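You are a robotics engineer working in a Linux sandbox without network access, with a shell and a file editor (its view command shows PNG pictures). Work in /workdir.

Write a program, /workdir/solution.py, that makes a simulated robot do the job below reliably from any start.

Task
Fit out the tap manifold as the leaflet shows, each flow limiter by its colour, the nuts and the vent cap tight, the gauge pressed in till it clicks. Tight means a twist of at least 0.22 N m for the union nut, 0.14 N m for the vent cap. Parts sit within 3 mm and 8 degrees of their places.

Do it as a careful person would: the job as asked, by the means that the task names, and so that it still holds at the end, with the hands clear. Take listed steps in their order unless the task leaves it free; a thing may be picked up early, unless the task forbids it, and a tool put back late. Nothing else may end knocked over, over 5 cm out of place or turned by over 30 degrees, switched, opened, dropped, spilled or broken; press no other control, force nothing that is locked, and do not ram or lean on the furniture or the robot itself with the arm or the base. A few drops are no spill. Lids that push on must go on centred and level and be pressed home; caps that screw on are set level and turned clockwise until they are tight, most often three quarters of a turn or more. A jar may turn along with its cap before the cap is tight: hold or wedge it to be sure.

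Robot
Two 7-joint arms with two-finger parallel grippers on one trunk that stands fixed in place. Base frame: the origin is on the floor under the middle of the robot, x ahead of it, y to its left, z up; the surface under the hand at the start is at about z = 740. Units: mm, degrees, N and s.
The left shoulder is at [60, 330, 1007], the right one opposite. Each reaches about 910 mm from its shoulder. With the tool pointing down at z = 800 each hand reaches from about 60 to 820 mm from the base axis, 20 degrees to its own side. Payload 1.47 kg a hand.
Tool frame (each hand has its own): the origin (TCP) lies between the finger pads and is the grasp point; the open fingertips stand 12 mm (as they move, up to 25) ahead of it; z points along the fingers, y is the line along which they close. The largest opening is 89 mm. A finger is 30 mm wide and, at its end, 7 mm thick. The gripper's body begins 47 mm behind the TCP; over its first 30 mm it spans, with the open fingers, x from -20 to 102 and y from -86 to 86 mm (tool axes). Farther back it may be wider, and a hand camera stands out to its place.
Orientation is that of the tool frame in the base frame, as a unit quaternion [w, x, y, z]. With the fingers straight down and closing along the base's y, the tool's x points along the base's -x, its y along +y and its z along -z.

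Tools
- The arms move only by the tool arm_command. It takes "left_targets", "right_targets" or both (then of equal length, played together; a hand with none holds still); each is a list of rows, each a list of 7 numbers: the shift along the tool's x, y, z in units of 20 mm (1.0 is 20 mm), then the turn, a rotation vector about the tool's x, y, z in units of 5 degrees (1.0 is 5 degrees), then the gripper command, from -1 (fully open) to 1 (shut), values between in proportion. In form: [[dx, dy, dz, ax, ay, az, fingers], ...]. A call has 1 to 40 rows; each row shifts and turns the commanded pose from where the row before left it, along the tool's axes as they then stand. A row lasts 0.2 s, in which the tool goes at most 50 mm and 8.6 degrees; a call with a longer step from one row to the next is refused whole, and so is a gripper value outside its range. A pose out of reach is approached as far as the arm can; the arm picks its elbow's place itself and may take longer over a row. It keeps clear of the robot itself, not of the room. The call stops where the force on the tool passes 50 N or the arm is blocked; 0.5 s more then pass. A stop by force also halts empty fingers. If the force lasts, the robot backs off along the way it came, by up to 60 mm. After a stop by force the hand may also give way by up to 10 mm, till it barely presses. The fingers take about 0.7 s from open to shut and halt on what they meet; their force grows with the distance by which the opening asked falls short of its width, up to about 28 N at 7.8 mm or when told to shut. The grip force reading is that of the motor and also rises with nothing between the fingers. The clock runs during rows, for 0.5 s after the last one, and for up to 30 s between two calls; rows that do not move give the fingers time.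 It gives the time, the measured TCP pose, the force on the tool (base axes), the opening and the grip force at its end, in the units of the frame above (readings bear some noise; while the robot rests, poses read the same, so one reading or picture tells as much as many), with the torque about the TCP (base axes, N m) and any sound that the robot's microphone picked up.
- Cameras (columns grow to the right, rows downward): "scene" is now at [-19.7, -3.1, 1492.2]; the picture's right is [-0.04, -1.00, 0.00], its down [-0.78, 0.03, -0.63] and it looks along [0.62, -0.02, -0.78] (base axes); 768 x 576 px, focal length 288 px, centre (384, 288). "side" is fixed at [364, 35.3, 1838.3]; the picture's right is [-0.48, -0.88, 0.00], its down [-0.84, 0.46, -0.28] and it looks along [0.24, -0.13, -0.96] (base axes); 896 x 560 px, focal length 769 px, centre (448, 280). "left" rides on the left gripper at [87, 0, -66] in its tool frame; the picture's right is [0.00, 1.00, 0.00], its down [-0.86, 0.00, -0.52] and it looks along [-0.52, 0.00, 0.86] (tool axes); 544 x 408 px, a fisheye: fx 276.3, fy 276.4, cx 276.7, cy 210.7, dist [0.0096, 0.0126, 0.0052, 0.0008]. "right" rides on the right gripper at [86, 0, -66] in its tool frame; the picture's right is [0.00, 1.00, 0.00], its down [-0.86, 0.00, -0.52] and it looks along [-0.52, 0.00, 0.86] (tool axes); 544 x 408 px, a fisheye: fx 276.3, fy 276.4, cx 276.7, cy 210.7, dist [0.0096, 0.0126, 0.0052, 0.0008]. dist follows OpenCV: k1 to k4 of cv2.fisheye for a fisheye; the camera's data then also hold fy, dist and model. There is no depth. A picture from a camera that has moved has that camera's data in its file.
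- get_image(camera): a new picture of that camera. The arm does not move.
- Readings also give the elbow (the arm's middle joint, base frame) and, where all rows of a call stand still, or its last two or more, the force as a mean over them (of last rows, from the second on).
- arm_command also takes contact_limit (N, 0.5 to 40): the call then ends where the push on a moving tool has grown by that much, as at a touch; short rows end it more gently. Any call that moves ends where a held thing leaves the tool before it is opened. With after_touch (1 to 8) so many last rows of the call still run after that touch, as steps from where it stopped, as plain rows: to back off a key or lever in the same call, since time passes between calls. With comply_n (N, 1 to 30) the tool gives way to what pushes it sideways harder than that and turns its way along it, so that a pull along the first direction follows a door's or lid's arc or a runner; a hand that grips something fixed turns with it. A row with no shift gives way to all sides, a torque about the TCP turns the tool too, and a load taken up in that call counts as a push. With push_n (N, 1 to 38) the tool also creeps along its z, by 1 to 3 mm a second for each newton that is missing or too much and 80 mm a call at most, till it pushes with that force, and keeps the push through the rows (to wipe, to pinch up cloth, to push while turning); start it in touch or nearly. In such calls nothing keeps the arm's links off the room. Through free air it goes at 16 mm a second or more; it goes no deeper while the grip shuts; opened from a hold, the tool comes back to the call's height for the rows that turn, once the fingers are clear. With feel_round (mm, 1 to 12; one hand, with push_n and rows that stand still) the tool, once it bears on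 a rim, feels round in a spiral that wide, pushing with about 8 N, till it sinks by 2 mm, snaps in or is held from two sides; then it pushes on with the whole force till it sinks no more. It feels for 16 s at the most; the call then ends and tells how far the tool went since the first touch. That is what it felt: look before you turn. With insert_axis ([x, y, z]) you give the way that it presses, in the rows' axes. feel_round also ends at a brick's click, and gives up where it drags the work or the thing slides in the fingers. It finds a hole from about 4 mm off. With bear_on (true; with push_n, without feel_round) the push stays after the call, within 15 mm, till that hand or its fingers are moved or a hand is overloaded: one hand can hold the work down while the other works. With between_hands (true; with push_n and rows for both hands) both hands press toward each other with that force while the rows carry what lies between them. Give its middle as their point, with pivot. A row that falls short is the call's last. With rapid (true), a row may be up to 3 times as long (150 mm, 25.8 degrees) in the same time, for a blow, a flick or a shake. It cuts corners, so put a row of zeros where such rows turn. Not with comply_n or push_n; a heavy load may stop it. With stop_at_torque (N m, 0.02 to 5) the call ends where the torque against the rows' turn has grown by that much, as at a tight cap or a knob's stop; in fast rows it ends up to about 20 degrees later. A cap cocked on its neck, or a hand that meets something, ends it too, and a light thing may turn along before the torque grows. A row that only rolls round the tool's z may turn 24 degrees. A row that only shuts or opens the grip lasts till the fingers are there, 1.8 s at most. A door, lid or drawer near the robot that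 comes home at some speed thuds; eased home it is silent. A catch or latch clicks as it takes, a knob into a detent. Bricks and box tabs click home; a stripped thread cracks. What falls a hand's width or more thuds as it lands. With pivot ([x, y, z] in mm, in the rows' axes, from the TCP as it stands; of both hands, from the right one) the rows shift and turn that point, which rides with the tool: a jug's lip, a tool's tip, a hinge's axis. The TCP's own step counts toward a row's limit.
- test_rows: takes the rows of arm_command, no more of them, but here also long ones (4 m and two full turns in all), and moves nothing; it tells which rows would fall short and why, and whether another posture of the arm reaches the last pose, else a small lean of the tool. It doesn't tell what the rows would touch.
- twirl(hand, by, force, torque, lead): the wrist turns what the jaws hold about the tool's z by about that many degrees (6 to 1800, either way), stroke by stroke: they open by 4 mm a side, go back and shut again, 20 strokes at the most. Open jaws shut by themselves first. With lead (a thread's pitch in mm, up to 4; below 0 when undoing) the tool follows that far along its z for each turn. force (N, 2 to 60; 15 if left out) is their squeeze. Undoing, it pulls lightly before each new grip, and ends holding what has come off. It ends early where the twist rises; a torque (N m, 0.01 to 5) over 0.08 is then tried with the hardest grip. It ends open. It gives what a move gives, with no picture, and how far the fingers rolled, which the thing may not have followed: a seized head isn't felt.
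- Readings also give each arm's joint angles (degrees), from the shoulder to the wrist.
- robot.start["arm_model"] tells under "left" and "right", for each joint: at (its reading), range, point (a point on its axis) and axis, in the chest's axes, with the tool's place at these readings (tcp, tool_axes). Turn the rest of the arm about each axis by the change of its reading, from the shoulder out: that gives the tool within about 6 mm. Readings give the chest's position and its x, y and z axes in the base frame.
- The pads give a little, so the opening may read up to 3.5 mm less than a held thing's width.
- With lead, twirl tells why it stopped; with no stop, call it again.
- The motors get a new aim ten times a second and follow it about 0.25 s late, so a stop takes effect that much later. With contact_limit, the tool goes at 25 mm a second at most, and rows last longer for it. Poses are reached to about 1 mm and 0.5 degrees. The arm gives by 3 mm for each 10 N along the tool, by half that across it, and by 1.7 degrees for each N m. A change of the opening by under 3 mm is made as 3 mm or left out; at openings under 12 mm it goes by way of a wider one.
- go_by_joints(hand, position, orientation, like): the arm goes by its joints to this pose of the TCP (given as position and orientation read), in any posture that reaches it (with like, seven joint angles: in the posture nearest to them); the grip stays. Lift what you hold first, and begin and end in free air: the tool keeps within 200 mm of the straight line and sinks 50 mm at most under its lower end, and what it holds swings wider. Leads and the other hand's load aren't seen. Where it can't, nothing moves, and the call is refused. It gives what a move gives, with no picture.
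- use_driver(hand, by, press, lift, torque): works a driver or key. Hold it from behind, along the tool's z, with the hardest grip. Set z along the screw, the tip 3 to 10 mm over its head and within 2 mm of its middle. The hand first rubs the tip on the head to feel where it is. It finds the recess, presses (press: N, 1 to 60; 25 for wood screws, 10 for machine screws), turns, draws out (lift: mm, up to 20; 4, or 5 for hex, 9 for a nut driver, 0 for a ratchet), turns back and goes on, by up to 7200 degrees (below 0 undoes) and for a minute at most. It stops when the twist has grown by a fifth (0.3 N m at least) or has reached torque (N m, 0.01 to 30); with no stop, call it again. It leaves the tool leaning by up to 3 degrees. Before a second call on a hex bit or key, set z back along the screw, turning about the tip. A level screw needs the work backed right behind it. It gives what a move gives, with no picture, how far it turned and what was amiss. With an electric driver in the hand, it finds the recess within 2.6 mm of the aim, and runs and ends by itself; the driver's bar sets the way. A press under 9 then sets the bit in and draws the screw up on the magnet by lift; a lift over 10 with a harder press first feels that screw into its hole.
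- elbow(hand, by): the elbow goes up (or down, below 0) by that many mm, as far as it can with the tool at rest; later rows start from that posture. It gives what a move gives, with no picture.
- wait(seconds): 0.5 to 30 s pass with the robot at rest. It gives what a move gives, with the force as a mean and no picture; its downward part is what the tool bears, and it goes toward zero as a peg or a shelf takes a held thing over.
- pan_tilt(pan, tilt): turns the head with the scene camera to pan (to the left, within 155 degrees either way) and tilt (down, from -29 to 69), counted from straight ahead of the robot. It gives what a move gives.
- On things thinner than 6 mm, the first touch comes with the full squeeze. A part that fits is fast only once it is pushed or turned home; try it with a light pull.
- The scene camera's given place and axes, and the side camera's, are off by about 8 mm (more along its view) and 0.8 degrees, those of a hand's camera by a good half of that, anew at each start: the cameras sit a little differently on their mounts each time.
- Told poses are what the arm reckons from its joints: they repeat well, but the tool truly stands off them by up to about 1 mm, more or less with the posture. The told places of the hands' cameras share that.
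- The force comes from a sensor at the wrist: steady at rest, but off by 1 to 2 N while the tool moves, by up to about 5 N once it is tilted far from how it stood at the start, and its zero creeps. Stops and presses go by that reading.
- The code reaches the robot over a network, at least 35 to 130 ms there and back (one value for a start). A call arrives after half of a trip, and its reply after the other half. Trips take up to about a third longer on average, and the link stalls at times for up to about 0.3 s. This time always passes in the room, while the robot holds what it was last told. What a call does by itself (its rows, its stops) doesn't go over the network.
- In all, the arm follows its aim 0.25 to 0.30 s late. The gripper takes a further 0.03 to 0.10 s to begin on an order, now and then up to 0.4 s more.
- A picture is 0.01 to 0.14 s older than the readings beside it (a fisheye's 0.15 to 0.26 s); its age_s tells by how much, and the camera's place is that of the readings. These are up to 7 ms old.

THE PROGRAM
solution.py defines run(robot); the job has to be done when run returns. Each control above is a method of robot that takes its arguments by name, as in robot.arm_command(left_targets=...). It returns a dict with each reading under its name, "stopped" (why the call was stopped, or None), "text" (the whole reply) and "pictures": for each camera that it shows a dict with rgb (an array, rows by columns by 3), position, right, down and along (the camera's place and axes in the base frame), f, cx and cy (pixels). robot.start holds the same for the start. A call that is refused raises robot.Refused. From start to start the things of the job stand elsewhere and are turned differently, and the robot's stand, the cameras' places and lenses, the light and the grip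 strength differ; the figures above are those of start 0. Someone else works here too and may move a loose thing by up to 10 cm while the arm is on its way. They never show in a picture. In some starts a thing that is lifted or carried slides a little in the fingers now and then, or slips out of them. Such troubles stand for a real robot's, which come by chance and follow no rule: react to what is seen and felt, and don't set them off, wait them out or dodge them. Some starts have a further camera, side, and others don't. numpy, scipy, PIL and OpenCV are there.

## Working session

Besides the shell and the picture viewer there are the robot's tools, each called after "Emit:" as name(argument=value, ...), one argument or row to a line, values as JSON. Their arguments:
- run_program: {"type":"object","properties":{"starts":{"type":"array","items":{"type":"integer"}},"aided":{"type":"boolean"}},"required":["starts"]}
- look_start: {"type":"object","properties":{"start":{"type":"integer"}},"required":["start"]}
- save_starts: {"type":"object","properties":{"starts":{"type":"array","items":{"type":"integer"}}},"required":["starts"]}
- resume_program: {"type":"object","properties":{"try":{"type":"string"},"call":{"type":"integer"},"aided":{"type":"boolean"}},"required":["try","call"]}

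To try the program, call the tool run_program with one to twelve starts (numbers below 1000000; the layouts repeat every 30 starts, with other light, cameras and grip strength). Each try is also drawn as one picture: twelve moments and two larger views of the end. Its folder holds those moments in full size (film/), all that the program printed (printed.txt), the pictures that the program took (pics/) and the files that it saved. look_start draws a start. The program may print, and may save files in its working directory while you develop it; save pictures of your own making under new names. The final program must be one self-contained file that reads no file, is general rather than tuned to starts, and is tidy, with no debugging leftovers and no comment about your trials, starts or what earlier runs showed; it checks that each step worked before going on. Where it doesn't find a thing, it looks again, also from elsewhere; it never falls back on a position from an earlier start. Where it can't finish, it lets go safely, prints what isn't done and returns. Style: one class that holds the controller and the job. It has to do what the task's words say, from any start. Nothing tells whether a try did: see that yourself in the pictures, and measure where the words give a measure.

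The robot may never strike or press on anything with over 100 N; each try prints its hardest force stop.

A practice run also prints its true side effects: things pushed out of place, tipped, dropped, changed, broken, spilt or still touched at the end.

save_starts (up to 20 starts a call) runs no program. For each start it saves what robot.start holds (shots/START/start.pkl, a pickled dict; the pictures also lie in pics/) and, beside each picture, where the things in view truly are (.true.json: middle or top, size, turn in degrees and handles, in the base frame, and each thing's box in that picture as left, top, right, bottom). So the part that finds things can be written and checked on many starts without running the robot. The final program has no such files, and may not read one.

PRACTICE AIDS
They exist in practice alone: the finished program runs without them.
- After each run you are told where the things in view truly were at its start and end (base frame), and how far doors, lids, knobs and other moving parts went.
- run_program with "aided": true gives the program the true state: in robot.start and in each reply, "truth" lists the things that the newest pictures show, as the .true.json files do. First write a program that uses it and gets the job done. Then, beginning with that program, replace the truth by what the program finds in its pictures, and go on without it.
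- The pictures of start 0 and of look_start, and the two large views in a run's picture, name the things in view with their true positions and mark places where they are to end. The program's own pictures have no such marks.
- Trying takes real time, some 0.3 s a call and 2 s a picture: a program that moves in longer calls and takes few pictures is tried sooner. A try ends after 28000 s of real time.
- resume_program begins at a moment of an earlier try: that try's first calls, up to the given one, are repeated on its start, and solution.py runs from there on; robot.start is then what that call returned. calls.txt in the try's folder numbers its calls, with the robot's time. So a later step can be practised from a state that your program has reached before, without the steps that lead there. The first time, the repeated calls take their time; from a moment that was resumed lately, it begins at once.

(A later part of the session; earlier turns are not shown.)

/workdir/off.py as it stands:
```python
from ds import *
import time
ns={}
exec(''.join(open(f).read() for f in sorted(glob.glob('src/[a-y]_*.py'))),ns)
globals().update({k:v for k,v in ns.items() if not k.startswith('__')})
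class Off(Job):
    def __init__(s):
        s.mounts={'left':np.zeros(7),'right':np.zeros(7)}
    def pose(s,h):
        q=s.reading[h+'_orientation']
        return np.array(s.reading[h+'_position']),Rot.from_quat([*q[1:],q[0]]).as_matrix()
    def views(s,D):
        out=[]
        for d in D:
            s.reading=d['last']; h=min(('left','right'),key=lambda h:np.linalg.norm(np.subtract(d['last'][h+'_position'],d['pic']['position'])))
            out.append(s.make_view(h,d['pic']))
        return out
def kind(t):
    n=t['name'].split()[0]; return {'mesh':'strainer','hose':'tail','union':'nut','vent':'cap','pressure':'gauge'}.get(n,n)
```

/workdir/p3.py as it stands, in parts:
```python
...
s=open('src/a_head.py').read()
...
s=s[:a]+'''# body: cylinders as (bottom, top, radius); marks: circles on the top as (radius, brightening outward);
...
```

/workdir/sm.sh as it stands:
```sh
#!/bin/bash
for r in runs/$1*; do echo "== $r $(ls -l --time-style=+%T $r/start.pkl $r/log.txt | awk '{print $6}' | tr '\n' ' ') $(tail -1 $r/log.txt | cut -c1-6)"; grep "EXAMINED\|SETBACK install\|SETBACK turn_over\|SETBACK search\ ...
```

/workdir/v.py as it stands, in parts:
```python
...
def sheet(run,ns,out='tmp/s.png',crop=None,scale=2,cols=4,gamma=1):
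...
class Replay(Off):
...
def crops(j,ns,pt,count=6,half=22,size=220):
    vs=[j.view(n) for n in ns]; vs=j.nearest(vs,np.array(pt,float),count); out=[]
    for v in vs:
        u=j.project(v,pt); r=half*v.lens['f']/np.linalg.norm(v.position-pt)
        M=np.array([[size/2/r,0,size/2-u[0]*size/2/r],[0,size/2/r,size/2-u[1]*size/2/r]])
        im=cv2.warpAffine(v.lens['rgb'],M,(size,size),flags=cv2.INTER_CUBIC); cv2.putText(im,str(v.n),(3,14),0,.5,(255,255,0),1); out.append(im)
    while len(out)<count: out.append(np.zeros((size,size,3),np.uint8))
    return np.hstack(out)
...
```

Emit:
run_program(
  starts=[18,19,20,21,22,23,24,25],
  aided=true,
)

```text
start 18: the program ran to its end; ended at 2367 s after 1592 calls; force stops 0; side effects: none; picture: runs/025_start18/film.png
truly, at the start (base frame, mm): mesh strainer middle [598.0, 147.0, 750.0], turned -128.0 degrees; green flow limiter middle [529.0, -98.0, 748.0], turned -89.0 degrees; hose tail middle [505.0, 365.0, 760.0], turned -152.0 degrees; mesh strainer middle [422.0, 433.0, 750.0], turned 173.0 degrees; orange flow limiter middle [413.0, -186.0, 748.0], turned -64.0 degrees; hose tail middle [788.0, 267.0, 760.0], turned -63.0 degrees; mesh strainer middle [473.0, 118.0, 750.0], turned 97.0 degrees; blue flow limiter middle [521.0, 22.0, 748.0], turned 8.0 degrees; hose tail middle [529.0, 100.0, 760.0], turned -162.0 degrees; mesh strainer middle [631.0, 473.0, 750.0], turned 7.0 degrees; green flow limiter middle [550.0, -192.0, 748.0], turned -124.0 degrees; hose tail middle [824.0, 467.0, 760.0], turned 55.0 degrees; union nut middle [583.0, 13.0, 752.0], turned -70.0 degrees; union nut middle [589.0, -69.0, 752.0], turned 126.0 degrees; union nut middle [598.0, -168.0, 752.0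], turned -115.0 degrees; union nut middle [591.0, -329.0, 752.0], turned -116.0 degrees
truly, at the end (base frame, mm): mesh strainer middle [686.0, 77.0, 801.0], turned -126.0 degrees; green flow limiter middle [686.0, 209.0, 819.0], turned -57.0 degrees; hose tail middle [686.0, 209.0, 838.0], turned -167.0 degrees; mesh strainer middle [686.0, 143.0, 801.0], turned 164.0 degrees; orange flow limiter middle [686.0, 143.0, 819.0], turned -26.0 degrees; hose tail middle [686.0, 77.0, 838.0], turned -66.0 degrees; mesh strainer middle [686.0, 11.0, 801.0], turned 81.0 degrees; blue flow limiter middle [686.0, 78.0, 819.0], turned 20.0 degrees; hose tail middle [686.0, 12.0, 838.0], turned -177.0 degrees; green flow limiter middle [686.0, 12.0, 819.0], turned -109.0 degrees; hose tail middle [687.0, 143.0, 838.0], turned 9.0 degrees; union nut middle [686.0, 209.0, 821.0], turned -55.0 degrees; union nut middle [686.0, 143.0, 821.0], turned 93.0 degrees; union nut middle [686.0, 77.0, 821.0], turned -106.0 degrees; union nut middle [686.0, 11.0, 821.0], turned -94.0 degrees; pressure gauge middle [686.0, 275.0, 813.0], turned -3.0 degrees
Setback: the tail slipped in the fingers
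Setback: the left hand did not get through
Setback: the gauge slipped in the fingers
Setback: the gauge was not gripped well
Setback: the gauge was not gripped well
Setback: the cap slipped in the fingers
The manifold is fitted out.

start 19: the program ran to its end; ended at 2169 s after 1549 calls; force stops 0; side effects: none; picture: runs/025_start19/film.png
truly, at the start (base frame, mm): mesh strainer middle [572.0, 109.0, 750.0], turned 42.0 degrees; green flow limiter middle [545.0, -186.0, 748.0], turned -1.0 degrees; hose tail middle [775.0, 402.0, 760.0], turned 68.0 degrees; mesh strainer middle [643.0, 391.0, 750.0], turned 62.0 degrees; orange flow limiter middle [580.0, -260.0, 748.0], turned -139.0 degrees; hose tail middle [451.0, 308.0, 760.0], turned 97.0 degrees; mesh strainer middle [510.0, 456.0, 750.0], turned 91.0 degrees; blue flow limiter middle [526.0, -22.0, 748.0], turned 122.0 degrees; hose tail middle [806.0, 70.0, 760.0], turned 124.0 degrees; mesh strainer middle [796.0, 196.0, 750.0], turned 55.0 degrees; green flow limiter middle [523.0, -101.0, 748.0], turned 80.0 degrees; hose tail middle [411.0, 78.0, 760.0], turned 165.0 degrees; union nut middle [471.0, 44.0, 752.0], turned 32.0 degrees; union nut middle [572.0, -16.0, 752.0], turned -95.0 degrees; union nut middle [728.0, -135.0, 752.0], turned -82.0 degrees; union nut middle [609.0, -202.0, 752.0], turned 101.0 degrees
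truly, at the end (base frame, mm): mesh strainer middle [686.0, 11.0, 801.0], turned 24.0 degrees; green flow limiter middle [686.0, 11.0, 819.0], turned 32.0 degrees; hose tail middle [686.0, 209.0, 838.0], turned 49.0 degrees; mesh strainer middle [685.0, 143.0, 801.0], turned 51.0 degrees; orange flow limiter middle [686.0, 143.0, 819.0], turned 2.0 degrees; hose tail middle [686.0, 143.0, 838.0], turned 86.0 degrees; mesh strainer middle [686.0, 209.0, 801.0], turned 83.0 degrees; blue flow limiter middle [686.0, 77.0, 819.0], turned 134.0 degrees; hose tail middle [685.0, 11.0, 838.0], turned 103.0 degrees; mesh strainer middle [686.0, 77.0, 801.0], turned 52.0 degrees; green flow limiter middle [686.0, 209.0, 819.0], turned 112.0 degrees; hose tail middle [686.0, 77.0, 838.0], turned 178.0 degrees; union nut middle [686.0, 209.0, 821.0], turned 47.0 degrees; union nut middle [686.0, 143.0, 821.0], turned -95.0 degrees; union nut middle [686.0, 77.0, 821.0], turned -87.0 degrees; union nut middle [686.0, 11.0, 821.0], turned 59.0 degrees
Setback: the orange slipped in the fingers
Setback: the tail slipped in the fingers
Setback: the nut slipped in the fingers
Setback: the nut slipped in the fingers
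Setback: the cap slipped in the fingers
The manifold is fitted out.

start 20: the program ran to its end; ended at 3573 s after 2659 calls; force stops 0; side effects: none; picture: runs/025_start20/film.png
truly, at the start (base frame, mm): mesh strainer middle [820.0, 247.0, 750.0], turned -82.0 degrees; green flow limiter middle [485.0, -81.0, 748.0], turned 171.0 degrees; hose tail middle [532.0, 82.0, 760.0], turned 150.0 degrees; mesh strainer middle [473.0, 346.0, 750.0], turned -147.0 degrees; orange flow limiter middle [408.0, -276.0, 748.0], turned 34.0 degrees; hose tail middle [535.0, 271.0, 760.0], turned 67.0 degrees; mesh strainer middle [566.0, -45.0, 750.0], turned 43.0 degrees; blue flow limiter middle [384.0, -50.0, 748.0], turned 39.0 degrees; hose tail middle [564.0, 218.0, 760.0], turned -47.0 degrees; mesh strainer middle [791.0, 200.0, 750.0], turned -140.0 degrees; green flow limiter middle [496.0, -269.0, 748.0], turned 63.0 degrees; hose tail middle [589.0, 123.0, 760.0], turned -113.0 degrees; union nut middle [598.0, 11.0, 752.0], turned 27.0 degrees; union nut middle [529.0, 9.0, 752.0], turned 143.0 degrees; union nut middle [534.0, -123.0, 752.0], turned -121.0 degrees; union nut middle [585.0, -207.0, 752.0], turned 101.0 degrees
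truly, at the end (base frame, mm): mesh strainer middle [686.0, 93.0, 801.0], turned -89.0 degrees; green flow limiter middle [686.0, 159.0, 819.0], turned -160.0 degrees; hose tail middle [686.0, -38.0, 838.0], turned 131.0 degrees; mesh strainer middle [686.0, 160.0, 801.0], turned -162.0 degrees; orange flow limiter middle [686.0, 93.0, 819.0], turned 64.0 degrees; hose tail middle [686.0, 159.0, 838.0], turned 61.0 degrees; mesh strainer middle [686.0, -39.0, 801.0], turned 28.0 degrees; hose tail middle [685.0, 93.0, 838.0], turned -55.0 degrees; mesh strainer middle [686.0, 28.0, 801.0], turned -88.0 degrees; green flow limiter middle [686.0, -39.0, 819.0], turned 80.0 degrees; hose tail middle [686.0, 28.0, 838.0], turned -122.0 degrees; union nut middle [686.0, 159.0, 821.0], turned 55.0 degrees; union nut middle [686.0, 93.0, 821.0], turned 147.0 degrees; union nut middle [686.0, 27.0, 821.0], turned -145.0 degrees; union nut middle [686.0, -39.0, 821.0], turned 101.0 degrees; pressure gauge middle [708.0, 325.0, 780.0], turned -78.0 degrees
Setback: the orange slipped in the fingers
Setback: the tail slipped in the fingers
Setback: the nut slipped in the fingers
Setback: the gauge slipped in the fingers
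Setback: the gauge was not gripped well
Setback: the gauge was not gripped well
Setback: the gauge was not gripped well
Setback: the right hand did not get through
Setback: the right hand did not get through
Setback: the right hand did not get through
Setback: the gauge was not gripped well
Setback: the gauge was not gripped well
Setback: the gauge was not gripped well
Setback: the gauge was not gripped well
Setback: the gauge was not gripped well
Setback: the gauge was not gripped well
Setback: the gauge was not gripped well
Setback: the gauge was not gripped well
Setback: the gauge was not gripped well
Setback: the gauge was not gripped well
Not done: gauge at the gauge port, cap at the vent

start 21: the program ran to its end; ended at 2773 s after 1980 calls; force stops 0; side effects: none; picture: runs/025_start21/film.png
truly, at the start (base frame, mm): mesh strainer middle [589.0, 343.0, 750.0], turned -153.0 degrees; green flow limiter middle [530.0, -142.0, 748.0], turned 21.0 degrees; hose tail middle [643.0, 217.0, 760.0], turned -171.0 degrees; mesh strainer middle [543.0, 300.0, 750.0], turned -107.0 degrees; orange flow limiter middle [684.0, -400.0, 748.0], turned -14.0 degrees; hose tail middle [485.0, 45.0, 760.0], turned 80.0 degrees; mesh strainer middle [797.0, 95.0, 750.0], turned 20.0 degrees; blue flow limiter middle [625.0, -216.0, 748.0], turned -174.0 degrees; hose tail middle [604.0, 58.0, 760.0], turned -63.0 degrees; mesh strainer middle [485.0, -10.0, 750.0], turned 30.0 degrees; green flow limiter middle [599.0, -395.0, 748.0], turned 76.0 degrees; hose tail middle [537.0, -187.0, 760.0], turned -108.0 degrees; union nut middle [597.0, -45.0, 752.0], turned 172.0 degrees; union nut middle [589.0, -154.0, 752.0], turned -27.0 degrees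; union nut middle [605.0, -294.0, 752.0], turned -83.0 degrees; union nut middle [520.0, -401.0, 752.0], turned 89.0 degrees
truly, at the end (base frame, mm): mesh strainer middle [736.0, 60.0, 801.0], turned 127.0 degrees; green flow limiter middle [736.0, -139.0, 819.0], turned 104.0 degrees; hose tail middle [736.0, 60.0, 838.0], turned 171.0 degrees; mesh strainer middle [736.0, -7.0, 801.0], turned -168.0 degrees; orange flow limiter middle [736.0, -6.0, 819.0], turned 16.0 degrees; hose tail middle [737.0, -73.0, 838.0], turned 58.0 degrees; mesh strainer middle [736.0, -73.0, 801.0], turned -19.0 degrees; blue flow limiter middle [737.0, -73.0, 819.0], turned -167.0 degrees; hose tail middle [736.0, -6.0, 838.0], turned -76.0 degrees; mesh strainer middle [736.0, -139.0, 801.0], turned 44.0 degrees; green flow limiter middle [736.0, 59.0, 819.0], turned 23.0 degrees; hose tail middle [736.0, -139.0, 838.0], turned -106.0 degrees; union nut middle [736.0, 59.0, 821.0], turned 178.0 degrees; union nut middle [736.0, -7.0, 821.0], turned -27.0 degrees; union nut middle [736.0, -73.0, 821.0], turned -77.0 degrees; union nut middle [736.0, -139.0, 821.0], turned 102.0 degrees
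Setback: the strainer slipped in the fingers
Setback: the right hand did not get through
Setback: the right hand did not get through
Setback: the right hand did not get through
Setback: the green slipped in the fingers
Setback: the tail slipped in the fingers
Setback: the left hand did not get through
Setback: the left hand did not get through
Setback: the gauge is not as it was
Setback: the gauge slipped in the fingers
Setback: the cap slipped in the fingers
The manifold is fitted out.

start 22: the program ran to its end; ended at 2154 s after 1520 calls; force stops 0; side effects: none; picture: runs/025_start22/film.png
truly, at the start (base frame, mm): mesh strainer middle [565.0, 283.0, 750.0], turned 102.0 degrees; green flow limiter middle [538.0, -26.0, 748.0], turned -59.0 degrees; hose tail middle [554.0, 129.0, 760.0], turned -158.0 degrees; mesh strainer middle [464.0, -55.0, 750.0], turned -78.0 degrees; orange flow limiter middle [460.0, -285.0, 748.0], turned 8.0 degrees; hose tail middle [474.0, -8.0, 760.0], turned -124.0 degrees; mesh strainer middle [539.0, 248.0, 750.0], turned -177.0 degrees; blue flow limiter middle [485.0, -198.0, 748.0], turned -116.0 degrees; hose tail middle [435.0, -238.0, 760.0], turned -30.0 degrees; mesh strainer middle [596.0, 84.0, 750.0], turned -63.0 degrees; green flow limiter middle [507.0, -367.0, 748.0], turned 134.0 degrees; hose tail middle [484.0, -97.0, 760.0], turned 6.0 degrees; union nut middle [557.0, -116.0, 752.0], turned 168.0 degrees; union nut middle [573.0, -221.0, 752.0], turned -25.0 degrees; union nut middle [573.0, -282.0, 752.0], turned -91.0 degrees; union nut middle [722.0, -451.0, 752.0], turned -129.0 degrees
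truly, at the end (base frame, mm): mesh strainer middle [686.0, 9.0, 801.0], turned 126.0 degrees; green flow limiter middle [686.0, 9.0, 819.0], turned -84.0 degrees; hose tail middle [686.0, 9.0, 838.0], turned 174.0 degrees; mesh strainer middle [686.0, -57.0, 801.0], turned -47.0 degrees; orange flow limiter middle [687.0, -57.0, 819.0], turned 31.0 degrees; hose tail middle [687.0, -57.0, 838.0], turned -142.0 degrees; mesh strainer middle [686.0, -189.0, 801.0], turned 130.0 degrees; blue flow limiter middle [686.0, -123.0, 819.0], turned -115.0 degrees; hose tail middle [686.0, -190.0, 838.0], turned -13.0 degrees; mesh strainer middle [686.0, -123.0, 801.0], turned -97.0 degrees; green flow limiter middle [686.0, -189.0, 819.0], turned 160.0 degrees; hose tail middle [686.0, -123.0, 838.0], turned -28.0 degrees; union nut middle [686.0, 9.0, 821.0], turned 169.0 degrees; union nut middle [686.0, -57.0, 821.0], turned -54.0 degrees; union nut middle [686.0, -123.0, 821.0], turned -92.0 degrees; union nut middle [686.0, -189.0, 821.0], turned -108.0 degrees
Setback: the strainer slipped in the fingers
Setback: the strainer does not sit at its place
Setback: the strainer is not as it was
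Setback: the tail slipped in the fingers
Setback: the tail slipped in the fingers
Setback: the cap slipped in the fingers
The manifold is fitted out.

start 23: the program ran to its end; ended at 1786 s after 1206 calls; force stops 0; side effects: none; picture: runs/025_start23/film.png
truly, at the start (base frame, mm): mesh strainer middle [467.0, -122.0, 750.0], turned -175.0 degrees; green flow limiter middle [408.0, -131.0, 748.0], turned 52.0 degrees; hose tail middle [598.0, 58.0, 760.0], turned -3.0 degrees; mesh strainer middle [608.0, -38.0, 750.0], turned -33.0 degrees; orange flow limiter middle [651.0, -454.0, 748.0], turned 146.0 degrees; hose tail middle [424.0, 92.0, 760.0], turned -20.0 degrees; mesh strainer middle [406.0, 287.0, 750.0], turned -105.0 degrees; blue flow limiter middle [455.0, -203.0, 748.0], turned -83.0 degrees; hose tail middle [554.0, 324.0, 760.0], turned -11.0 degrees; mesh strainer middle [546.0, -73.0, 750.0], turned 119.0 degrees; green flow limiter middle [396.0, -238.0, 748.0], turned 5.0 degrees; hose tail middle [415.0, 183.0, 760.0], turned 23.0 degrees; union nut middle [552.0, -134.0, 752.0], turned 61.0 degrees; union nut middle [575.0, -249.0, 752.0], turned -96.0 degrees; union nut middle [592.0, -330.0, 752.0], turned -7.0 degrees; union nut middle [746.0, -383.0, 752.0], turned 53.0 degrees
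truly, at the end (base frame, mm): mesh strainer middle [687.0, -139.0, 801.0], turned 162.0 degrees; green flow limiter middle [686.0, 60.0, 819.0], turned 81.0 degrees; hose tail middle [686.0, -139.0, 838.0], turned 66.0 degrees; mesh strainer middle [686.0, -7.0, 801.0], turned -20.0 degrees; orange flow limiter middle [686.0, -7.0, 819.0], turned -172.0 degrees; hose tail middle [686.0, -72.0, 838.0], turned -48.0 degrees; mesh strainer middle [686.0, 59.0, 801.0], turned -128.0 degrees; blue flow limiter middle [686.0, -72.0, 819.0], turned -75.0 degrees; hose tail middle [686.0, 60.0, 838.0], turned -11.0 degrees; mesh strainer middle [686.0, -73.0, 801.0], turned 123.0 degrees; green flow limiter middle [686.0, -138.0, 819.0], turned 5.0 degrees; hose tail middle [686.0, -7.0, 838.0], turned -18.0 degrees; union nut middle [686.0, 59.0, 821.0], turned 106.0 degrees; union nut middle [686.0, -7.0, 821.0], turned -93.0 degrees; union nut middle [686.0, -73.0, 821.0], turned 12.0 degrees; union nut middle [686.0, -139.0, 821.0], turned 64.0 degrees
Setback: the tail slipped in the fingers
Setback: the tail slipped in the fingers
Setback: the right hand did not get through
Setback: the cap slipped in the fingers
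Setback: no hand gets at the toppled cap
Setback: no hand gets at the toppled cap
Setback: no hand gets at the toppled cap
Setback: no hand gets at the toppled cap
Setback: no hand gets at the toppled cap
Setback: no hand gets at the toppled cap
Setback: no hand gets at the toppled cap
Setback: no hand gets at the toppled cap
Setback: no hand gets at the toppled cap
Setback: no hand gets at the toppled cap
Setback: no hand gets at the toppled cap
Setback: no hand gets at the toppled cap
Setback: no hand gets at the toppled cap
Setback: no hand gets at the toppled cap
Setback: no hand gets at the toppled cap
Setback: no hand gets at the toppled cap
Setback: no hand gets at the toppled cap
Setback: no hand gets at the toppled cap
Setback: no hand gets at the toppled cap
Setback: no hand gets at the toppled cap
Setback: no hand gets at the toppled cap
Setback: no hand gets at the toppled cap
Setback: no hand gets at the toppled cap
Setback: no hand gets at the toppled cap
Setback: no hand gets at the toppled cap
Setback: no hand gets at the toppled cap
Setback: no hand gets at the toppled cap
Setback: no hand gets at the toppled cap
Setback: no hand gets at the toppled cap
Setback: no hand gets at the toppled cap
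Not done: cap at the vent

start 24: the program ran to its end; ended at 1849 s after 1266 calls; force stops 0; side effects: none; picture: runs/025_start24/film.png
truly, at the start (base frame, mm): mesh strainer middle [486.0, 263.0, 750.0], turned -109.0 degrees; green flow limiter middle [580.0, -207.0, 748.0], turned 138.0 degrees; hose tail middle [768.0, -13.0, 760.0], turned 55.0 degrees; mesh strainer middle [496.0, -37.0, 750.0], turned -170.0 degrees; orange flow limiter middle [486.0, -319.0, 748.0], turned 165.0 degrees; hose tail middle [622.0, 133.0, 760.0], turned 28.0 degrees; mesh strainer middle [774.0, 190.0, 750.0], turned -142.0 degrees; blue flow limiter middle [497.0, -85.0, 748.0], turned 131.0 degrees; hose tail middle [566.0, 124.0, 760.0], turned 71.0 degrees; mesh strainer middle [492.0, 134.0, 750.0], turned -60.0 degrees; green flow limiter middle [424.0, -150.0, 748.0], turned -78.0 degrees; hose tail middle [753.0, -98.0, 760.0], turned -179.0 degrees; union nut middle [557.0, 35.0, 752.0], turned 125.0 degrees; union nut middle [558.0, -133.0, 752.0], turned -97.0 degrees; union nut middle [588.0, -256.0, 752.0], turned -82.0 degrees; union nut middle [632.0, -318.0, 752.0], turned 65.0 degrees
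truly, at the end (base frame, mm): mesh strainer middle [686.0, 109.0, 801.0], turned -127.0 degrees; green flow limiter middle [686.0, -89.0, 819.0], turned 162.0 degrees; hose tail middle [685.0, -23.0, 838.0], turned 79.0 degrees; mesh strainer middle [686.0, -89.0, 801.0], turned 160.0 degrees; orange flow limiter middle [686.0, 43.0, 819.0], turned -171.0 degrees; hose tail middle [686.0, 110.0, 838.0], turned 29.0 degrees; mesh strainer middle [686.0, 43.0, 801.0], turned -161.0 degrees; blue flow limiter middle [686.0, -23.0, 819.0], turned 144.0 degrees; hose tail middle [687.0, 43.0, 838.0], turned 62.0 degrees; mesh strainer middle [686.0, -23.0, 801.0], turned -89.0 degrees; green flow limiter middle [686.0, 109.0, 819.0], turned -44.0 degrees; hose tail middle [686.0, -88.0, 838.0], turned -175.0 degrees; union nut middle [686.0, 109.0, 821.0], turned 124.0 degrees; union nut middle [686.0, 43.0, 821.0], turned -88.0 degrees; union nut middle [686.0, -23.0, 821.0], turned -76.0 degrees; union nut middle [686.0, -89.0, 821.0], turned 74.0 degrees
Setback: the orange was not gripped well
Setback: the tail slipped in the fingers
Setback: the cap slipped in the fingers
The manifold is fitted out.

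start 25: the program ran to its end; ended at 2008 s after 1320 calls; force stops 0; side effects: none; picture: runs/025_start25/film.png
truly, at the start (base frame, mm): mesh strainer middle [488.0, 94.0, 750.0], turned -67.0 degrees; green flow limiter middle [559.0, -119.0, 748.0], turned 163.0 degrees; hose tail middle [596.0, 121.0, 760.0], turned 25.0 degrees; mesh strainer middle [543.0, 108.0, 750.0], turned -163.0 degrees; orange flow limiter middle [519.0, -276.0, 748.0], turned 156.0 degrees; hose tail middle [429.0, 61.0, 760.0], turned -142.0 degrees; mesh strainer middle [462.0, 200.0, 750.0], turned -54.0 degrees; blue flow limiter middle [559.0, -180.0, 748.0], turned -57.0 degrees; hose tail middle [769.0, -40.0, 760.0], turned 106.0 degrees; mesh strainer middle [569.0, 57.0, 750.0], turned 35.0 degrees; green flow limiter middle [546.0, -312.0, 748.0], turned -10.0 degrees; hose tail middle [522.0, 289.0, 760.0], turned 111.0 degrees; union nut middle [531.0, -55.0, 752.0], turned -25.0 degrees; union nut middle [510.0, -159.0, 752.0], turned -177.0 degrees; union nut middle [671.0, -279.0, 752.0], turned -7.0 degrees; union nut middle [596.0, -352.0, 752.0], turned -122.0 degrees
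truly, at the end (base frame, mm): green flow limiter middle [686.0, 109.0, 819.0], turned -173.0 degrees; hose tail middle [686.0, 44.0, 838.0], turned 18.0 degrees; mesh strainer middle [686.0, 43.0, 801.0], turned -167.0 degrees; orange flow limiter middle [686.0, 43.0, 819.0], turned 179.0 degrees; hose tail middle [686.0, -22.0, 838.0], turned -133.0 degrees; mesh strainer middle [686.0, 109.0, 801.0], turned -54.0 degrees; blue flow limiter middle [686.0, -22.0, 819.0], turned -40.0 degrees; hose tail middle [687.0, -88.0, 838.0], turned -63.0 degrees; mesh strainer middle [686.0, -89.0, 801.0], turned 25.0 degrees; green flow limiter middle [687.0, -88.0, 819.0], turned 24.0 degrees; hose tail middle [687.0, 109.0, 838.0], turned 98.0 degrees; union nut middle [686.0, 109.0, 821.0], turned -50.0 degrees; union nut middle [686.0, 43.0, 821.0], turned -165.0 degrees; union nut middle [686.0, -23.0, 821.0], turned 12.0 degrees; union nut middle [686.0, -89.0, 821.0], turned -102.0 degrees; pressure gauge middle [686.0, 175.0, 813.0], turned 42.0 degrees
Setback: the strainer is not as it was
Setback: the tail slipped in the fingers
Setback: the gauge slipped in the fingers
The manifold is fitted out.
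```

```bash
cd /workdir; ./sm.sh 025 | cut -c1-170 | uniq -f1 | head -150
```

```text
== runs/025_start18 16:52:23 16:08:26  #1591 
#332   SETBACK install the tail slipped in the fingers
#433   EXAMINED tail v93-96 True [720.8 328.5 760. ] az 0 el 90 (hose t [0.8 0.5 0. ] tilt 0)
#695   SETBACK install the left hand did not get through
#874   SETBACK install the gauge slipped in the fingers
#972   EXAMINED gauge v155-158 True [564.4 589.3 755.7] az 100 el 33
#978   SETBACK turn_over the gauge was not gripped well
#1080   EXAMINED gauge v183-186 True [565.4 588.3 755.7] az 90 el 33
#1086   SETBACK turn_over the gauge was not gripped well
#1190   EXAMINED gauge v211-214 True [766.5 291.5 762. ] az -170 el 0
#1222     EXAMINED gauge v216-219 True [499.4  29.1 755.7] az -30 el 33
#1260     EXAMINED gauge v221-224 True [470.  -1. 761.] az 0 el 90
#1312   SETBACK install the cap slipped in the fingers
#1407   EXAMINED cap v255-258 True [ 773.7 -222.4  749. ] az -180 el -90
#1445     EXAMINED cap v260-263 True [498.7  27.7 753. ] az 40 el 0
#1478     EXAMINED cap v265-268 True [503.   -0.1 749. ] az 0 el 90
Setback: the cap slipped in the fingers
The manifold is fitted out.
== runs/025_start19 16:49:38 16:08:29  #1548 
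#234   SETBACK install the orange slipped in the fingers
#315   ODD {'name': 'orange flow limiter', 'centre': [585.0, 26.0, 748.0], 'size': [16.0, 16.0, 16.0], 'yaw': 0.0, 'tilt': 180, 'foot_top_z': [740.0, 756.0]}
#328   EXAMINED orange v77-80 True [583.7  24.9 748. ] az 0 el 90 (orange [-1.3 -1.1  0. ] tilt 180)
#443   SETBACK install the tail slipped in the fingers
#522   ODD {'name': 'orange flow limiter', 'centre': [686.0, 143.0, 819.0], 'size': [16.0, 16.0, 16.0], 'yaw': 2.0, 'tilt': 180, 'foot_top_z': [811.0, 827.0]}
#538   EXAMINED tail v123-125 True [805.   68.3 760. ] az 0 el 90 (hose t [ 0.  -1.7  0. ] tilt 0)
#729   SETBACK install the nut slipped in the fingers
#812   ODD {'name': 'orange flow limiter', 'centre': [686.0, 143.0, 819.0], 'size': [16.0, 16.0, 16.0], 'yaw': 2.0, 'tilt': 180, 'foot_top_z': [811.0, 827.0]}
#812   ODD {'name': 'union nut', 'centre': [607.0, -232.0, 756.0], 'size': [34.0, 32.0, 25.0], 'yaw': -171.0, 'tilt': 90, 'foot_top_z': [735.0, 777.0]}
#828   EXAMINED nut v172-175 True [ 607.2 -233.   756.5] az -80 el 0 (union  [ 0.2 -1.   0.5] tilt 90)
#837   SETBACK turn_over the nut slipped in the fingers
#917   ODD {'name': 'orange flow limiter', 'centre': [686.0, 143.0, 819.0], 'size': [16.0, 16.0, 16.0], 'yaw': 2.0, 'tilt': 180, 'foot_top_z': [811.0, 827.0]}
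#917   ODD {'name': 'union nut', 'centre': [671.0, -256.0, 756.0], 'size': [34.0, 32.0, 25.0], 'yaw': -41.0, 'tilt': 90, 'foot_top_z': [735.0, 777.0]}
#937   EXAMINED nut v201-204 True [ 670.9 -257.3  756.5] az -130 el 0 (union  [-0.1 -1.3  0.5] tilt 90)
#966     EXAMINED nut v206-209 True [497.  -91.6 752.5] az 0 el 90 (union  [-1.  -0.6  0.5] tilt 0)
#1257   SETBACK install the cap slipped in the fingers
#1338   ODD {'name': 'orange flow limiter', 'centre': [686.0, 143.0, 819.0], 'size': [16.0, 16.0, 16.0], 'yaw': 2.0, 'tilt': 180, 'foot_top_z': [811.0, 827.0]}
#1342   EXAMINED cap v252-252 False [ 766.2 -160.2  749. ] az 0 el 90
#1345   EXAMINED cap v253-253 False [ 754.2 -151.9  749. ] az 0 el 90
#1422   ODD {'name': 'orange flow limiter', 'centre': [686.0, 143.0, 819.0], 'size': [16.0, 16.0, 16.0], 'yaw': 2.0, 'tilt': 180, 'foot_top_z': [811.0, 827.0]}
#1441   EXAMINED cap v278-281 True [ 653.9 -164.9  749. ] az 0 el 90
Setback: the cap slipped in the fingers
The manifold is fitted out.
== runs/025_start20 17:09:29 16:08:30  #2657 
#287   SETBACK install the orange slipped in the fingers
#380   EXAMINED orange v85-88 True [496.2 -65.2 748. ] az 0 el 90 (orange [-0.8  0.8  0. ] tilt 0)
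#444   SETBACK install the tail slipped in the fingers
#543   EXAMINED tail v123-126 True [598.8 101.7 760. ] az 0 el 90 (hose t [-0.2  0.7  0. ] tilt 0)
#813   SETBACK install the nut slipped in the fingers
#907   EXAMINED nut v177-180 True [ 530.8 -124.4  752.5] az 0 el 90 (union  [-0.2  0.6  0.5] tilt 0)
#1079   SETBACK install the gauge slipped in the fingers
#1181   EXAMINED gauge v215-218 True [559.7 551.2 761. ] az -180 el -90
#1187   SETBACK turn_over the gauge was not gripped well
#1287   EXAMINED gauge v243-246 True [563.1 549.1 761. ] az -180 el -90
#1292   SETBACK turn_over the gauge was not gripped well
#1393   EXAMINED gauge v271-274 True [ 660.  -124.6  765. ] az -180 el -90
#1399   SETBACK turn_over the gauge was not gripped well
#1403     SETBACK overview the right hand did not get through
#1403   SETBACK search the right hand did not get through
#1407     SETBACK overview the right hand did not get through
#1407   SETBACK search the right hand did not get through
#1411     SETBACK overview the right hand did not get through
#1411   SETBACK search the right hand did not get through
#1512   EXAMINED gauge v299-302 True [561.8 552.  761. ] az -180 el -90
#1517   SETBACK turn_over the gauge was not gripped well
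#1618   EXAMINED gauge v327-330 True [560.2 551.3 761. ] az -180 el -90
#1623   SETBACK turn_over the gauge was not gripped well
#1708   EXAMINED gauge v355-355 False [650.3   7.6 766. ] az 59 el 0
#1727   EXAMINED gauge v356-359 True [ 659.2 -124.7  765. ] az -180 el -90
#1732   SETBACK turn_over the gauge was not gripped well
#1833   EXAMINED gauge v384-387 True [558.8 552.3 761. ] az -180 el -90
#1839   SETBACK turn_over the gauge was not gripped well
#1942   EXAMINED gauge v412-415 True [560.  551.1 761. ] az -180 el -90
#1947   SETBACK turn_over the gauge was not gripped well
#2050   EXAMINED gauge v440-443 True [ 659.9 -125.   765. ] az -180 el -90
#2056   SETBACK turn_over the gauge was not gripped well
#2155   EXAMINED gauge v468-471 True [558.6 551.4 761. ] az -180 el -90
#2162   SETBACK turn_over the gauge was not gripped well
#2263   EXAMINED gauge v496-499 True [556.9 550.5 761. ] az -180 el -90
#2268   SETBACK turn_over the gauge was not gripped well
#2441   EXAMINED gauge v548-551 True [556.6 553.2 761. ] az -180 el -90
#2446   SETBACK turn_over the gauge was not gripped well
#2548   EXAMINED gauge v576-579 True [555.4 553.2 761. ] az -180 el -90
#2554   SETBACK turn_over the gauge was not gripped well
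#2657   EXAMINED gauge v604-607 True [ 659.5 -124.2  765. ] az -180 el -90
Setback: the gauge was not gripped well
Not done: gauge at the gauge port, cap at the vent
== runs/025_start21 16:55:43 16:09:42  #1976 
#190   SETBACK install the strainer slipped in the fingers
#276   SETBACK search the right hand did not get through
#390     SETBACK overview the right hand did not get through
#390   SETBACK search the right hand did not get through
#489   EXAMINED strainer v123-126 True [695.3 196.4 750. ] az 0 el 90 (mesh s [ 1.3 -0.6  0. ] tilt 0)
#573   SETBACK install the green slipped in the fingers
#654   ODD {'name': 'green flow limiter', 'centre': [612.0, -263.0, 748.0], 'size': [16.0, 16.0, 16.0], 'yaw': -32.0, 'tilt': 90, 'foot_top_z': [738.0, 758.0]}
#672   EXAMINED green v165-168 True [ 612.5 -263.7  748. ] az 59 el 0 (green  [ 0.5 -0.7  0. ] tilt 90)
#707     EXAMINED green v170-173 True [529.3 176.  748. ] az 0 el 90 (green  [ 1.3 -1.   0. ] tilt 0)
#772   SETBACK install the tail slipped in the fingers
#872   EXAMINED tail v208-211 True [674.7  94.7 760. ] az 0 el 90 (hose t [ 0.7 -0.3  0. ] tilt 0)
#1135   SETBACK install the left hand did not get through
#1403     EXAMINED gauge v246-246 False [837.8 225.  762. ] az -140 el 0
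#1403   SETBACK install the gauge is not as it was
#1502   EXAMINED gauge v271-273 True [824.  148.2 761. ] az -180 el -90
#1540     EXAMINED gauge v275-278 True [531.7 -26.1 762. ] az -40 el 0
#1577     EXAMINED gauge v280-283 True [501.2  28.5 755.7] az 39 el 33
#1607     EXAMINED gauge v285-288 True [471.6  -1.3 761. ] az 0 el 90
#1623   SETBACK install the gauge slipped in the fingers
#1722   EXAMINED gauge v315-318 True [634.5 105.8 761. ] az 0 el 90
#1775   SETBACK install the cap slipped in the fingers
#1873   EXAMINED cap v349-352 True [ 770.2 -314.4  749. ] az 0 el 90
Setback: the cap slipped in the fingers
The manifold is fitted out.
== runs/025_start22 16:48:35 16:09:40  #1516 
#185   SETBACK install the strainer slipped in the fingers
#195   sits strainer 2 {cost=0.00 hand=left tilt=15 yaw=-9.71 goal_yaw=-31.74} -> False
#275   ODD {'name': 'mesh strainer', 'centre': [608.0, 111.0, 748.0], 'size': [16.0, 16.0, 20.0], 'yaw': 141.0, 'tilt': 90, 'foot_top_z': [738.0, 757.0]}
#297   EXAMINED strainer v72-75 True [609.7 110.4 748. ] az -130 el 0 (mesh s [ 1.7 -0.6  0. ] tilt 90)
#337     EXAMINED strainer v77-80 True [374.5 -85.7 750. ] az 0 el 90 (mesh s [-0.5  0.3  0. ] tilt 0)
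#353     EXAMINED strainer v83-83 False [479.6 -50.4 748. ] az 50 el 0
#353   SETBACK install the strainer is not as it was
#452   EXAMINED strainer v108-111 True [383.1 -16.5 750. ] az 0 el 90 (mesh s [ 1.1 -0.5  0. ] tilt 0)
#606   SETBACK install the tail slipped in the fingers
#688   ODD {'name': 'hose tail', 'centre': [468.0, 50.0, 750.0], 'size': [24.0, 24.0, 40.0], 'yaw': 116.0, 'tilt': 104, 'foot_top_z': [729.0, 771.0]}
#708   EXAMINED tail v162-165 True [471.1  50.5 750.5] az 50 el -14 (hose t [3.1 0.5 0.5] tilt 104)
#734     EXAMINED tail v167-170 True [405.2  83.4 760. ] az 0 el 90 (hose t [1.2 0.4 0. ] tilt 0)
#792   SETBACK install the tail slipped in the fingers
#889   EXAMINED tail v205-208 True [ 499.  -228.3  760. ] az 0 el 90 (hose t [ 1.  -0.3  0. ] tilt 0)
#1320   SETBACK install the cap slipped in the fingers
#1418   EXAMINED cap v263-266 True [ 690.2 -470.9  749. ] az 0 el 90
Setback: the cap slipped in the fingers
The manifold is fitted out.
== runs/025_start23 16:44:44 16:08:29  #1205 
#318   SETBACK install the tail slipped in the fingers
#400   ODD {'name': 'hose tail', 'centre': [577.0, 13.0, 750.0], 'size': [24.0, 24.0, 40.0], 'yaw': -36.0, 'tilt': 104, 'foot_top_z': [729.0, 770.0]}
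#415   EXAMINED tail v93-96 True [575.5  14.2 750.5] az -120 el -14 (hose t [-1.5  1.2  0.5] tilt 104)
#447     EXAMINED tail v98-101 True [492.7 -24.8 760. ] az 0 el 90 (hose t [0.7 0.2 0. ] tilt 0)
#538   SETBACK install the tail slipped in the fingers
#643   EXAMINED tail v140-143 True [621.9 -30.3 760. ] az 0 el 90 (hose t [-1.1  1.7  0. ] tilt 0)
#905   SETBACK install the right hand did not get through
#1044   SETBACK install the cap slipped in the fingers
#1144   EXAMINED cap v194-197 True [ 836.6 -204.6  753. ] az 110 el 0
#1144   SETBACK turn_over no hand gets at the toppled cap
Setback: no hand gets at the toppled cap
Not done: cap at the vent
== runs/025_start24 16:45:31 16:09:27  #1262 
#270   SETBACK install the orange was not gripped well
#366   EXAMINED orange v84-87 True [ 430.4 -305.4  748. ] az 0 el 90 (orange [0.4 0.6 0. ] tilt 0)
#430   SETBACK install the tail slipped in the fingers
#529   EXAMINED tail v122-124 True [760.6 -12.2 760. ] az 0 el 90 (hose t [0.6 1.8 0. ] tilt 0)
#992   SETBACK install the cap slipped in the fingers
#1088   EXAMINED cap v187-190 True [ 740.2 -321.3  749. ] az -180 el -90
```

```bash
cd /workdir; for r in runs/025*; do grep -H -B3 "SETBACK.*did not get through" $r/log.txt | grep -v SETBACK | cut -c10-230; done | head -70
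```

```text
start18/log.txt-#693   plan_carry {kind=nut foot=[588.7 -70.  740. ] axis=[0. 0. 1.] score=0.81} 2 -> {cost=0.00 hand=left tilt=15 yaw=-37.11 goal_yaw=-16.62}
start18/log.txt-#693   pick {kind=nut foot=[588.7 -70.  740. ] axis=[0. 0. 1.] score=0.81} {cost=0.00 hand=left tilt=15 yaw=-37.11 goal_yaw=-16.62}
start18/log.txt-#695     move left [ 400.  470. 1000.] R -> False [ 673.6   31.4 1000.5] e[0. 0. 0.] F[0.5, 0.8, 0.7] T[-0.12, 0.07, 0.0] op42.9 
start20/log.txt-#1402 search
start20/log.txt-#1402   overview
start20/log.txt-#1403     move right [ 658.9 -125.3 1000. ] R -> False [ 657.7 -125.9  969.3] e[0. 0. 0.] F[-1.1, -0.1, 0.3] T[-0.01, -0.17, 0.03] op34.8 

start20/log.txt-#1406 search
start20/log.txt-#1406   overview
start20/log.txt-#1407     move right [ 656.  -126.8 1000. ] R -> False [ 655.1 -127.5  975.6] e[0. 0. 0.] F[-1.0, 0.0, 0.4] T[-0.01, -0.14, 0.03] op48.8 

start20/log.txt-#1410 search
start20/log.txt-#1410   overview
start20/log.txt-#1411     move right [ 654.2 -127.4 1000. ] R -> False [ 653.7 -128.8  984.4] e[0. 0. 0.] F[-0.9, -0.2, 0.3] T[0.02, -0.13, 0.03] op62.9 
start21/log.txt-#271   find_strays L24 strainer -> L18
start21/log.txt-#271   examine {kind=strainer foot=[694.4 196.7 740. ] axis=[0. 0. 1.] score=0.72}
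start21/log.txt-#276     move right [ 643.5  154.7 1000. ] R -> False [640.5 154.4 980.5] e[0. 0. 0.] F[-0.5, 0.1, 0.1] T[-0.01, -0.04, -0.02] op88.8 

start21/log.txt-#381   find_strays L24 strainer -> L15
start21/log.txt-#381   examine {kind=strainer foot=[694.4 196.2 740. ] axis=[0. 0. 1.] score=0.70}
start21/log.txt-#386     move right [ 643.9  153.5 1000. ] R -> False [642.8 152.9 983.2] e[0. 0. 0.] F[-0.3, 0.0, -0.1] T[0.0, -0.03, -0.01] op88.8 

start21/log.txt-#388 search
start21/log.txt-#388   overview
start21/log.txt-#390     move right [ 400. -470. 1000.] R -> False [630.9 126.8 998.5] e[0. 0. 0.] F[-0.2, -0.1, -0.1] T[0.0, -0.02, 0.0] op88.8 

start21/log.txt-#1134   plan_carry {kind=nut foot=[ 590.5 -154.6  740. ] axis=[0. 0. 1.] score=0.80} 2 -> {cost=0.12 hand=right tilt=15 yaw=18.30 goal_yaw=25.50}
start21/log.txt-#1134   pick {kind=nut foot=[ 590.5 -154.6  740. ] axis=[0. 0. 1.] score=0.80} {cost=0.12 hand=right tilt=15 yaw=18.30 goal_yaw=25.50}
start21/log.txt-#1135     move left [ 735.5   61.3 1000. ] R -> False [733.9  62.  987.3] e[0. 0. 0.] F[0.3, 0.4, 0.8] T[-0.01, 0.04, 0.0] op42.8 

start21/log.txt-#1138   plan_carry {kind=nut foot=[ 590.5 -154.6  740. ] axis=[0. 0. 1.] score=0.80} 2 -> {cost=0.22 hand=right tilt=15 yaw=6.30 goal_yaw=25.50}
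start21/log.txt-#1138   pick {kind=nut foot=[ 590.5 -154.6  740. ] axis=[0. 0. 1.] score=0.80} {cost=0.22 hand=right tilt=15 yaw=6.30 goal_yaw=25.50}
start21/log.txt-#1140     move left [ 400.  470. 1000.] R -> False [ 719.4   80.9 1001. ] e[0. 0. 0.] F[-0.1, -0.3, 1.0] T[0.12, -0.02, 0.03] op56.8 
start23/log.txt-#904   plan_carry {kind=nut foot=[ 551.3 -132.4  740. ] axis=[0. 0. 1.] score=0.77} 1 -> {cost=0.00 hand=left tilt=15 yaw=-43.27 goal_yaw=-23.33}
start23/log.txt-#904   pick {kind=nut foot=[ 551.3 -132.4  740. ] axis=[0. 0. 1.] score=0.77} {cost=0.00 hand=left tilt=15 yaw=-43.27 goal_yaw=-23.33}
start23/log.txt-#905     move right [ 684.8   -6.1 1000. ] R -> False [684.2  -6.3 983.7] e[0. 0. 0.] F[-0.9, 0.7, -1.1] T[-0.11, -0.14, 0.02] op42.8 
```

```bash
cd /workdir; python -c "
from v import *
import cv2
sheet('025_start20',[215,216,271,272],out='tmp/a.png',scale=0.9,cols=4)
sheet('025_start18',[155,156,211,212],out='tmp/b.png',scale=0.9,cols=4)
j=Replay('025_start20'); c=crops(j,range(191,215),[708,325,775],count=6,half=50,size=326)
a=cv2.imread('tmp/a.png'); b=cv2.imread('tmp/b.png'); c=cv2.resize(c[...,::-1],(a.shape[1],326))
cv2.imwrite('tmp/s.png',np.vstack([a,b,c]))"; grep "find_strays" runs/025_start{18,20}/log.txt | cut -c1-400 | head -8
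```

```text
runs/025_start18/log.txt:#412   find_strays L24 tail -> L12
runs/025_start18/log.txt:#953   find_strays L24 gauge -> ({kind=gauge foot=[578.4 556.  762. ] axis=[-0.5  0.9  0. ] score=0.63} {kind=gauge foot=[ 725.2 -224.8  782. ] axis=[-0. -0. -1.] score=0.58} {kind=gauge foot=[786.8 290.2 744.3] axis=[-0.8  0.   0.5] score=0.38})
runs/025_start18/log.txt:#1059   find_strays L24 gauge -> ({kind=gauge foot=[582.2 555.4 762. ] axis=[-0.5  0.9  0. ] score=0.65} {kind=gauge foot=[784.2 303.3 762. ] axis=[-0.9 -0.5  0. ] score=0.62} {kind=gauge foot=[ 726.8 -226.7  782. ] axis=[-0. -0. -1.] score=0.58} {kind=gauge foot=[571. 573. 740.] axis=[0. 0. 1.] score=0.57})
runs/025_start18/log.txt:#1169   find_strays L24 gauge -> ({kind=gauge foot=[783.8 303.8 762. ] axis=[-0.9 -0.5  0. ] score=0.67} {kind=gauge foot=[568.1 575.  740. ] axis=[0. 0. 1.] score=0.67} {kind=gauge foot=[ 722.9 -228.6  782. ] axis=[-0. -0. -1.] score=0.53} {kind=gauge foot=[658.7 -72.1 786. ] axis=[-0. -0. -1.] score=0.31})
runs/025_start18/log.txt:#1393   find_strays L24 cap -> ({kind=cap foot=[ 773.3 -223.6  740. ] axis=[0. 0. 1.] score=0.76} {kind=cap foot=[ 773.8 -223.3  740. ] axis=[0. 0. 1.] score=0.75})
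runs/025_start20/log.txt:#367   find_strays L24 orange -> ({kind=orange foot=[497.4 -65.5 740. ] axis=[0. 0. 1.] score=0.89} {kind=orange foot=[497.  -65.3 740. ] axis=[0. 0. 1.] score=0.59} {kind=orange foot=[608.1  -4.9 748. ] axis=[0. 1. 0.] score=0.36} {kind=orange foot=[ 584.4 -212.7  748. ] axis=[1. 0. 0.] score=0.31})
runs/025_start20/log.txt:#525   find_strays L24 tail -> L12
runs/025_start20/log.txt:#894   find_strays L24 nut -> ({kind=nut foot=[ 531.3 -124.2  740. ] axis=[0. 0. 1.] score=0.80} {kind=nut foot=[ 531.3 -124.2  740. ] axis=[0. 0. 1.] score=0.80} {kind=nut foot=[529.6   8.7 740. ] axis=[0. 0. 1.] score=0.77} {kind=nut foot=[529.6   8.7 740. ] axis=[0. 0. 1.] score=0.77})
```

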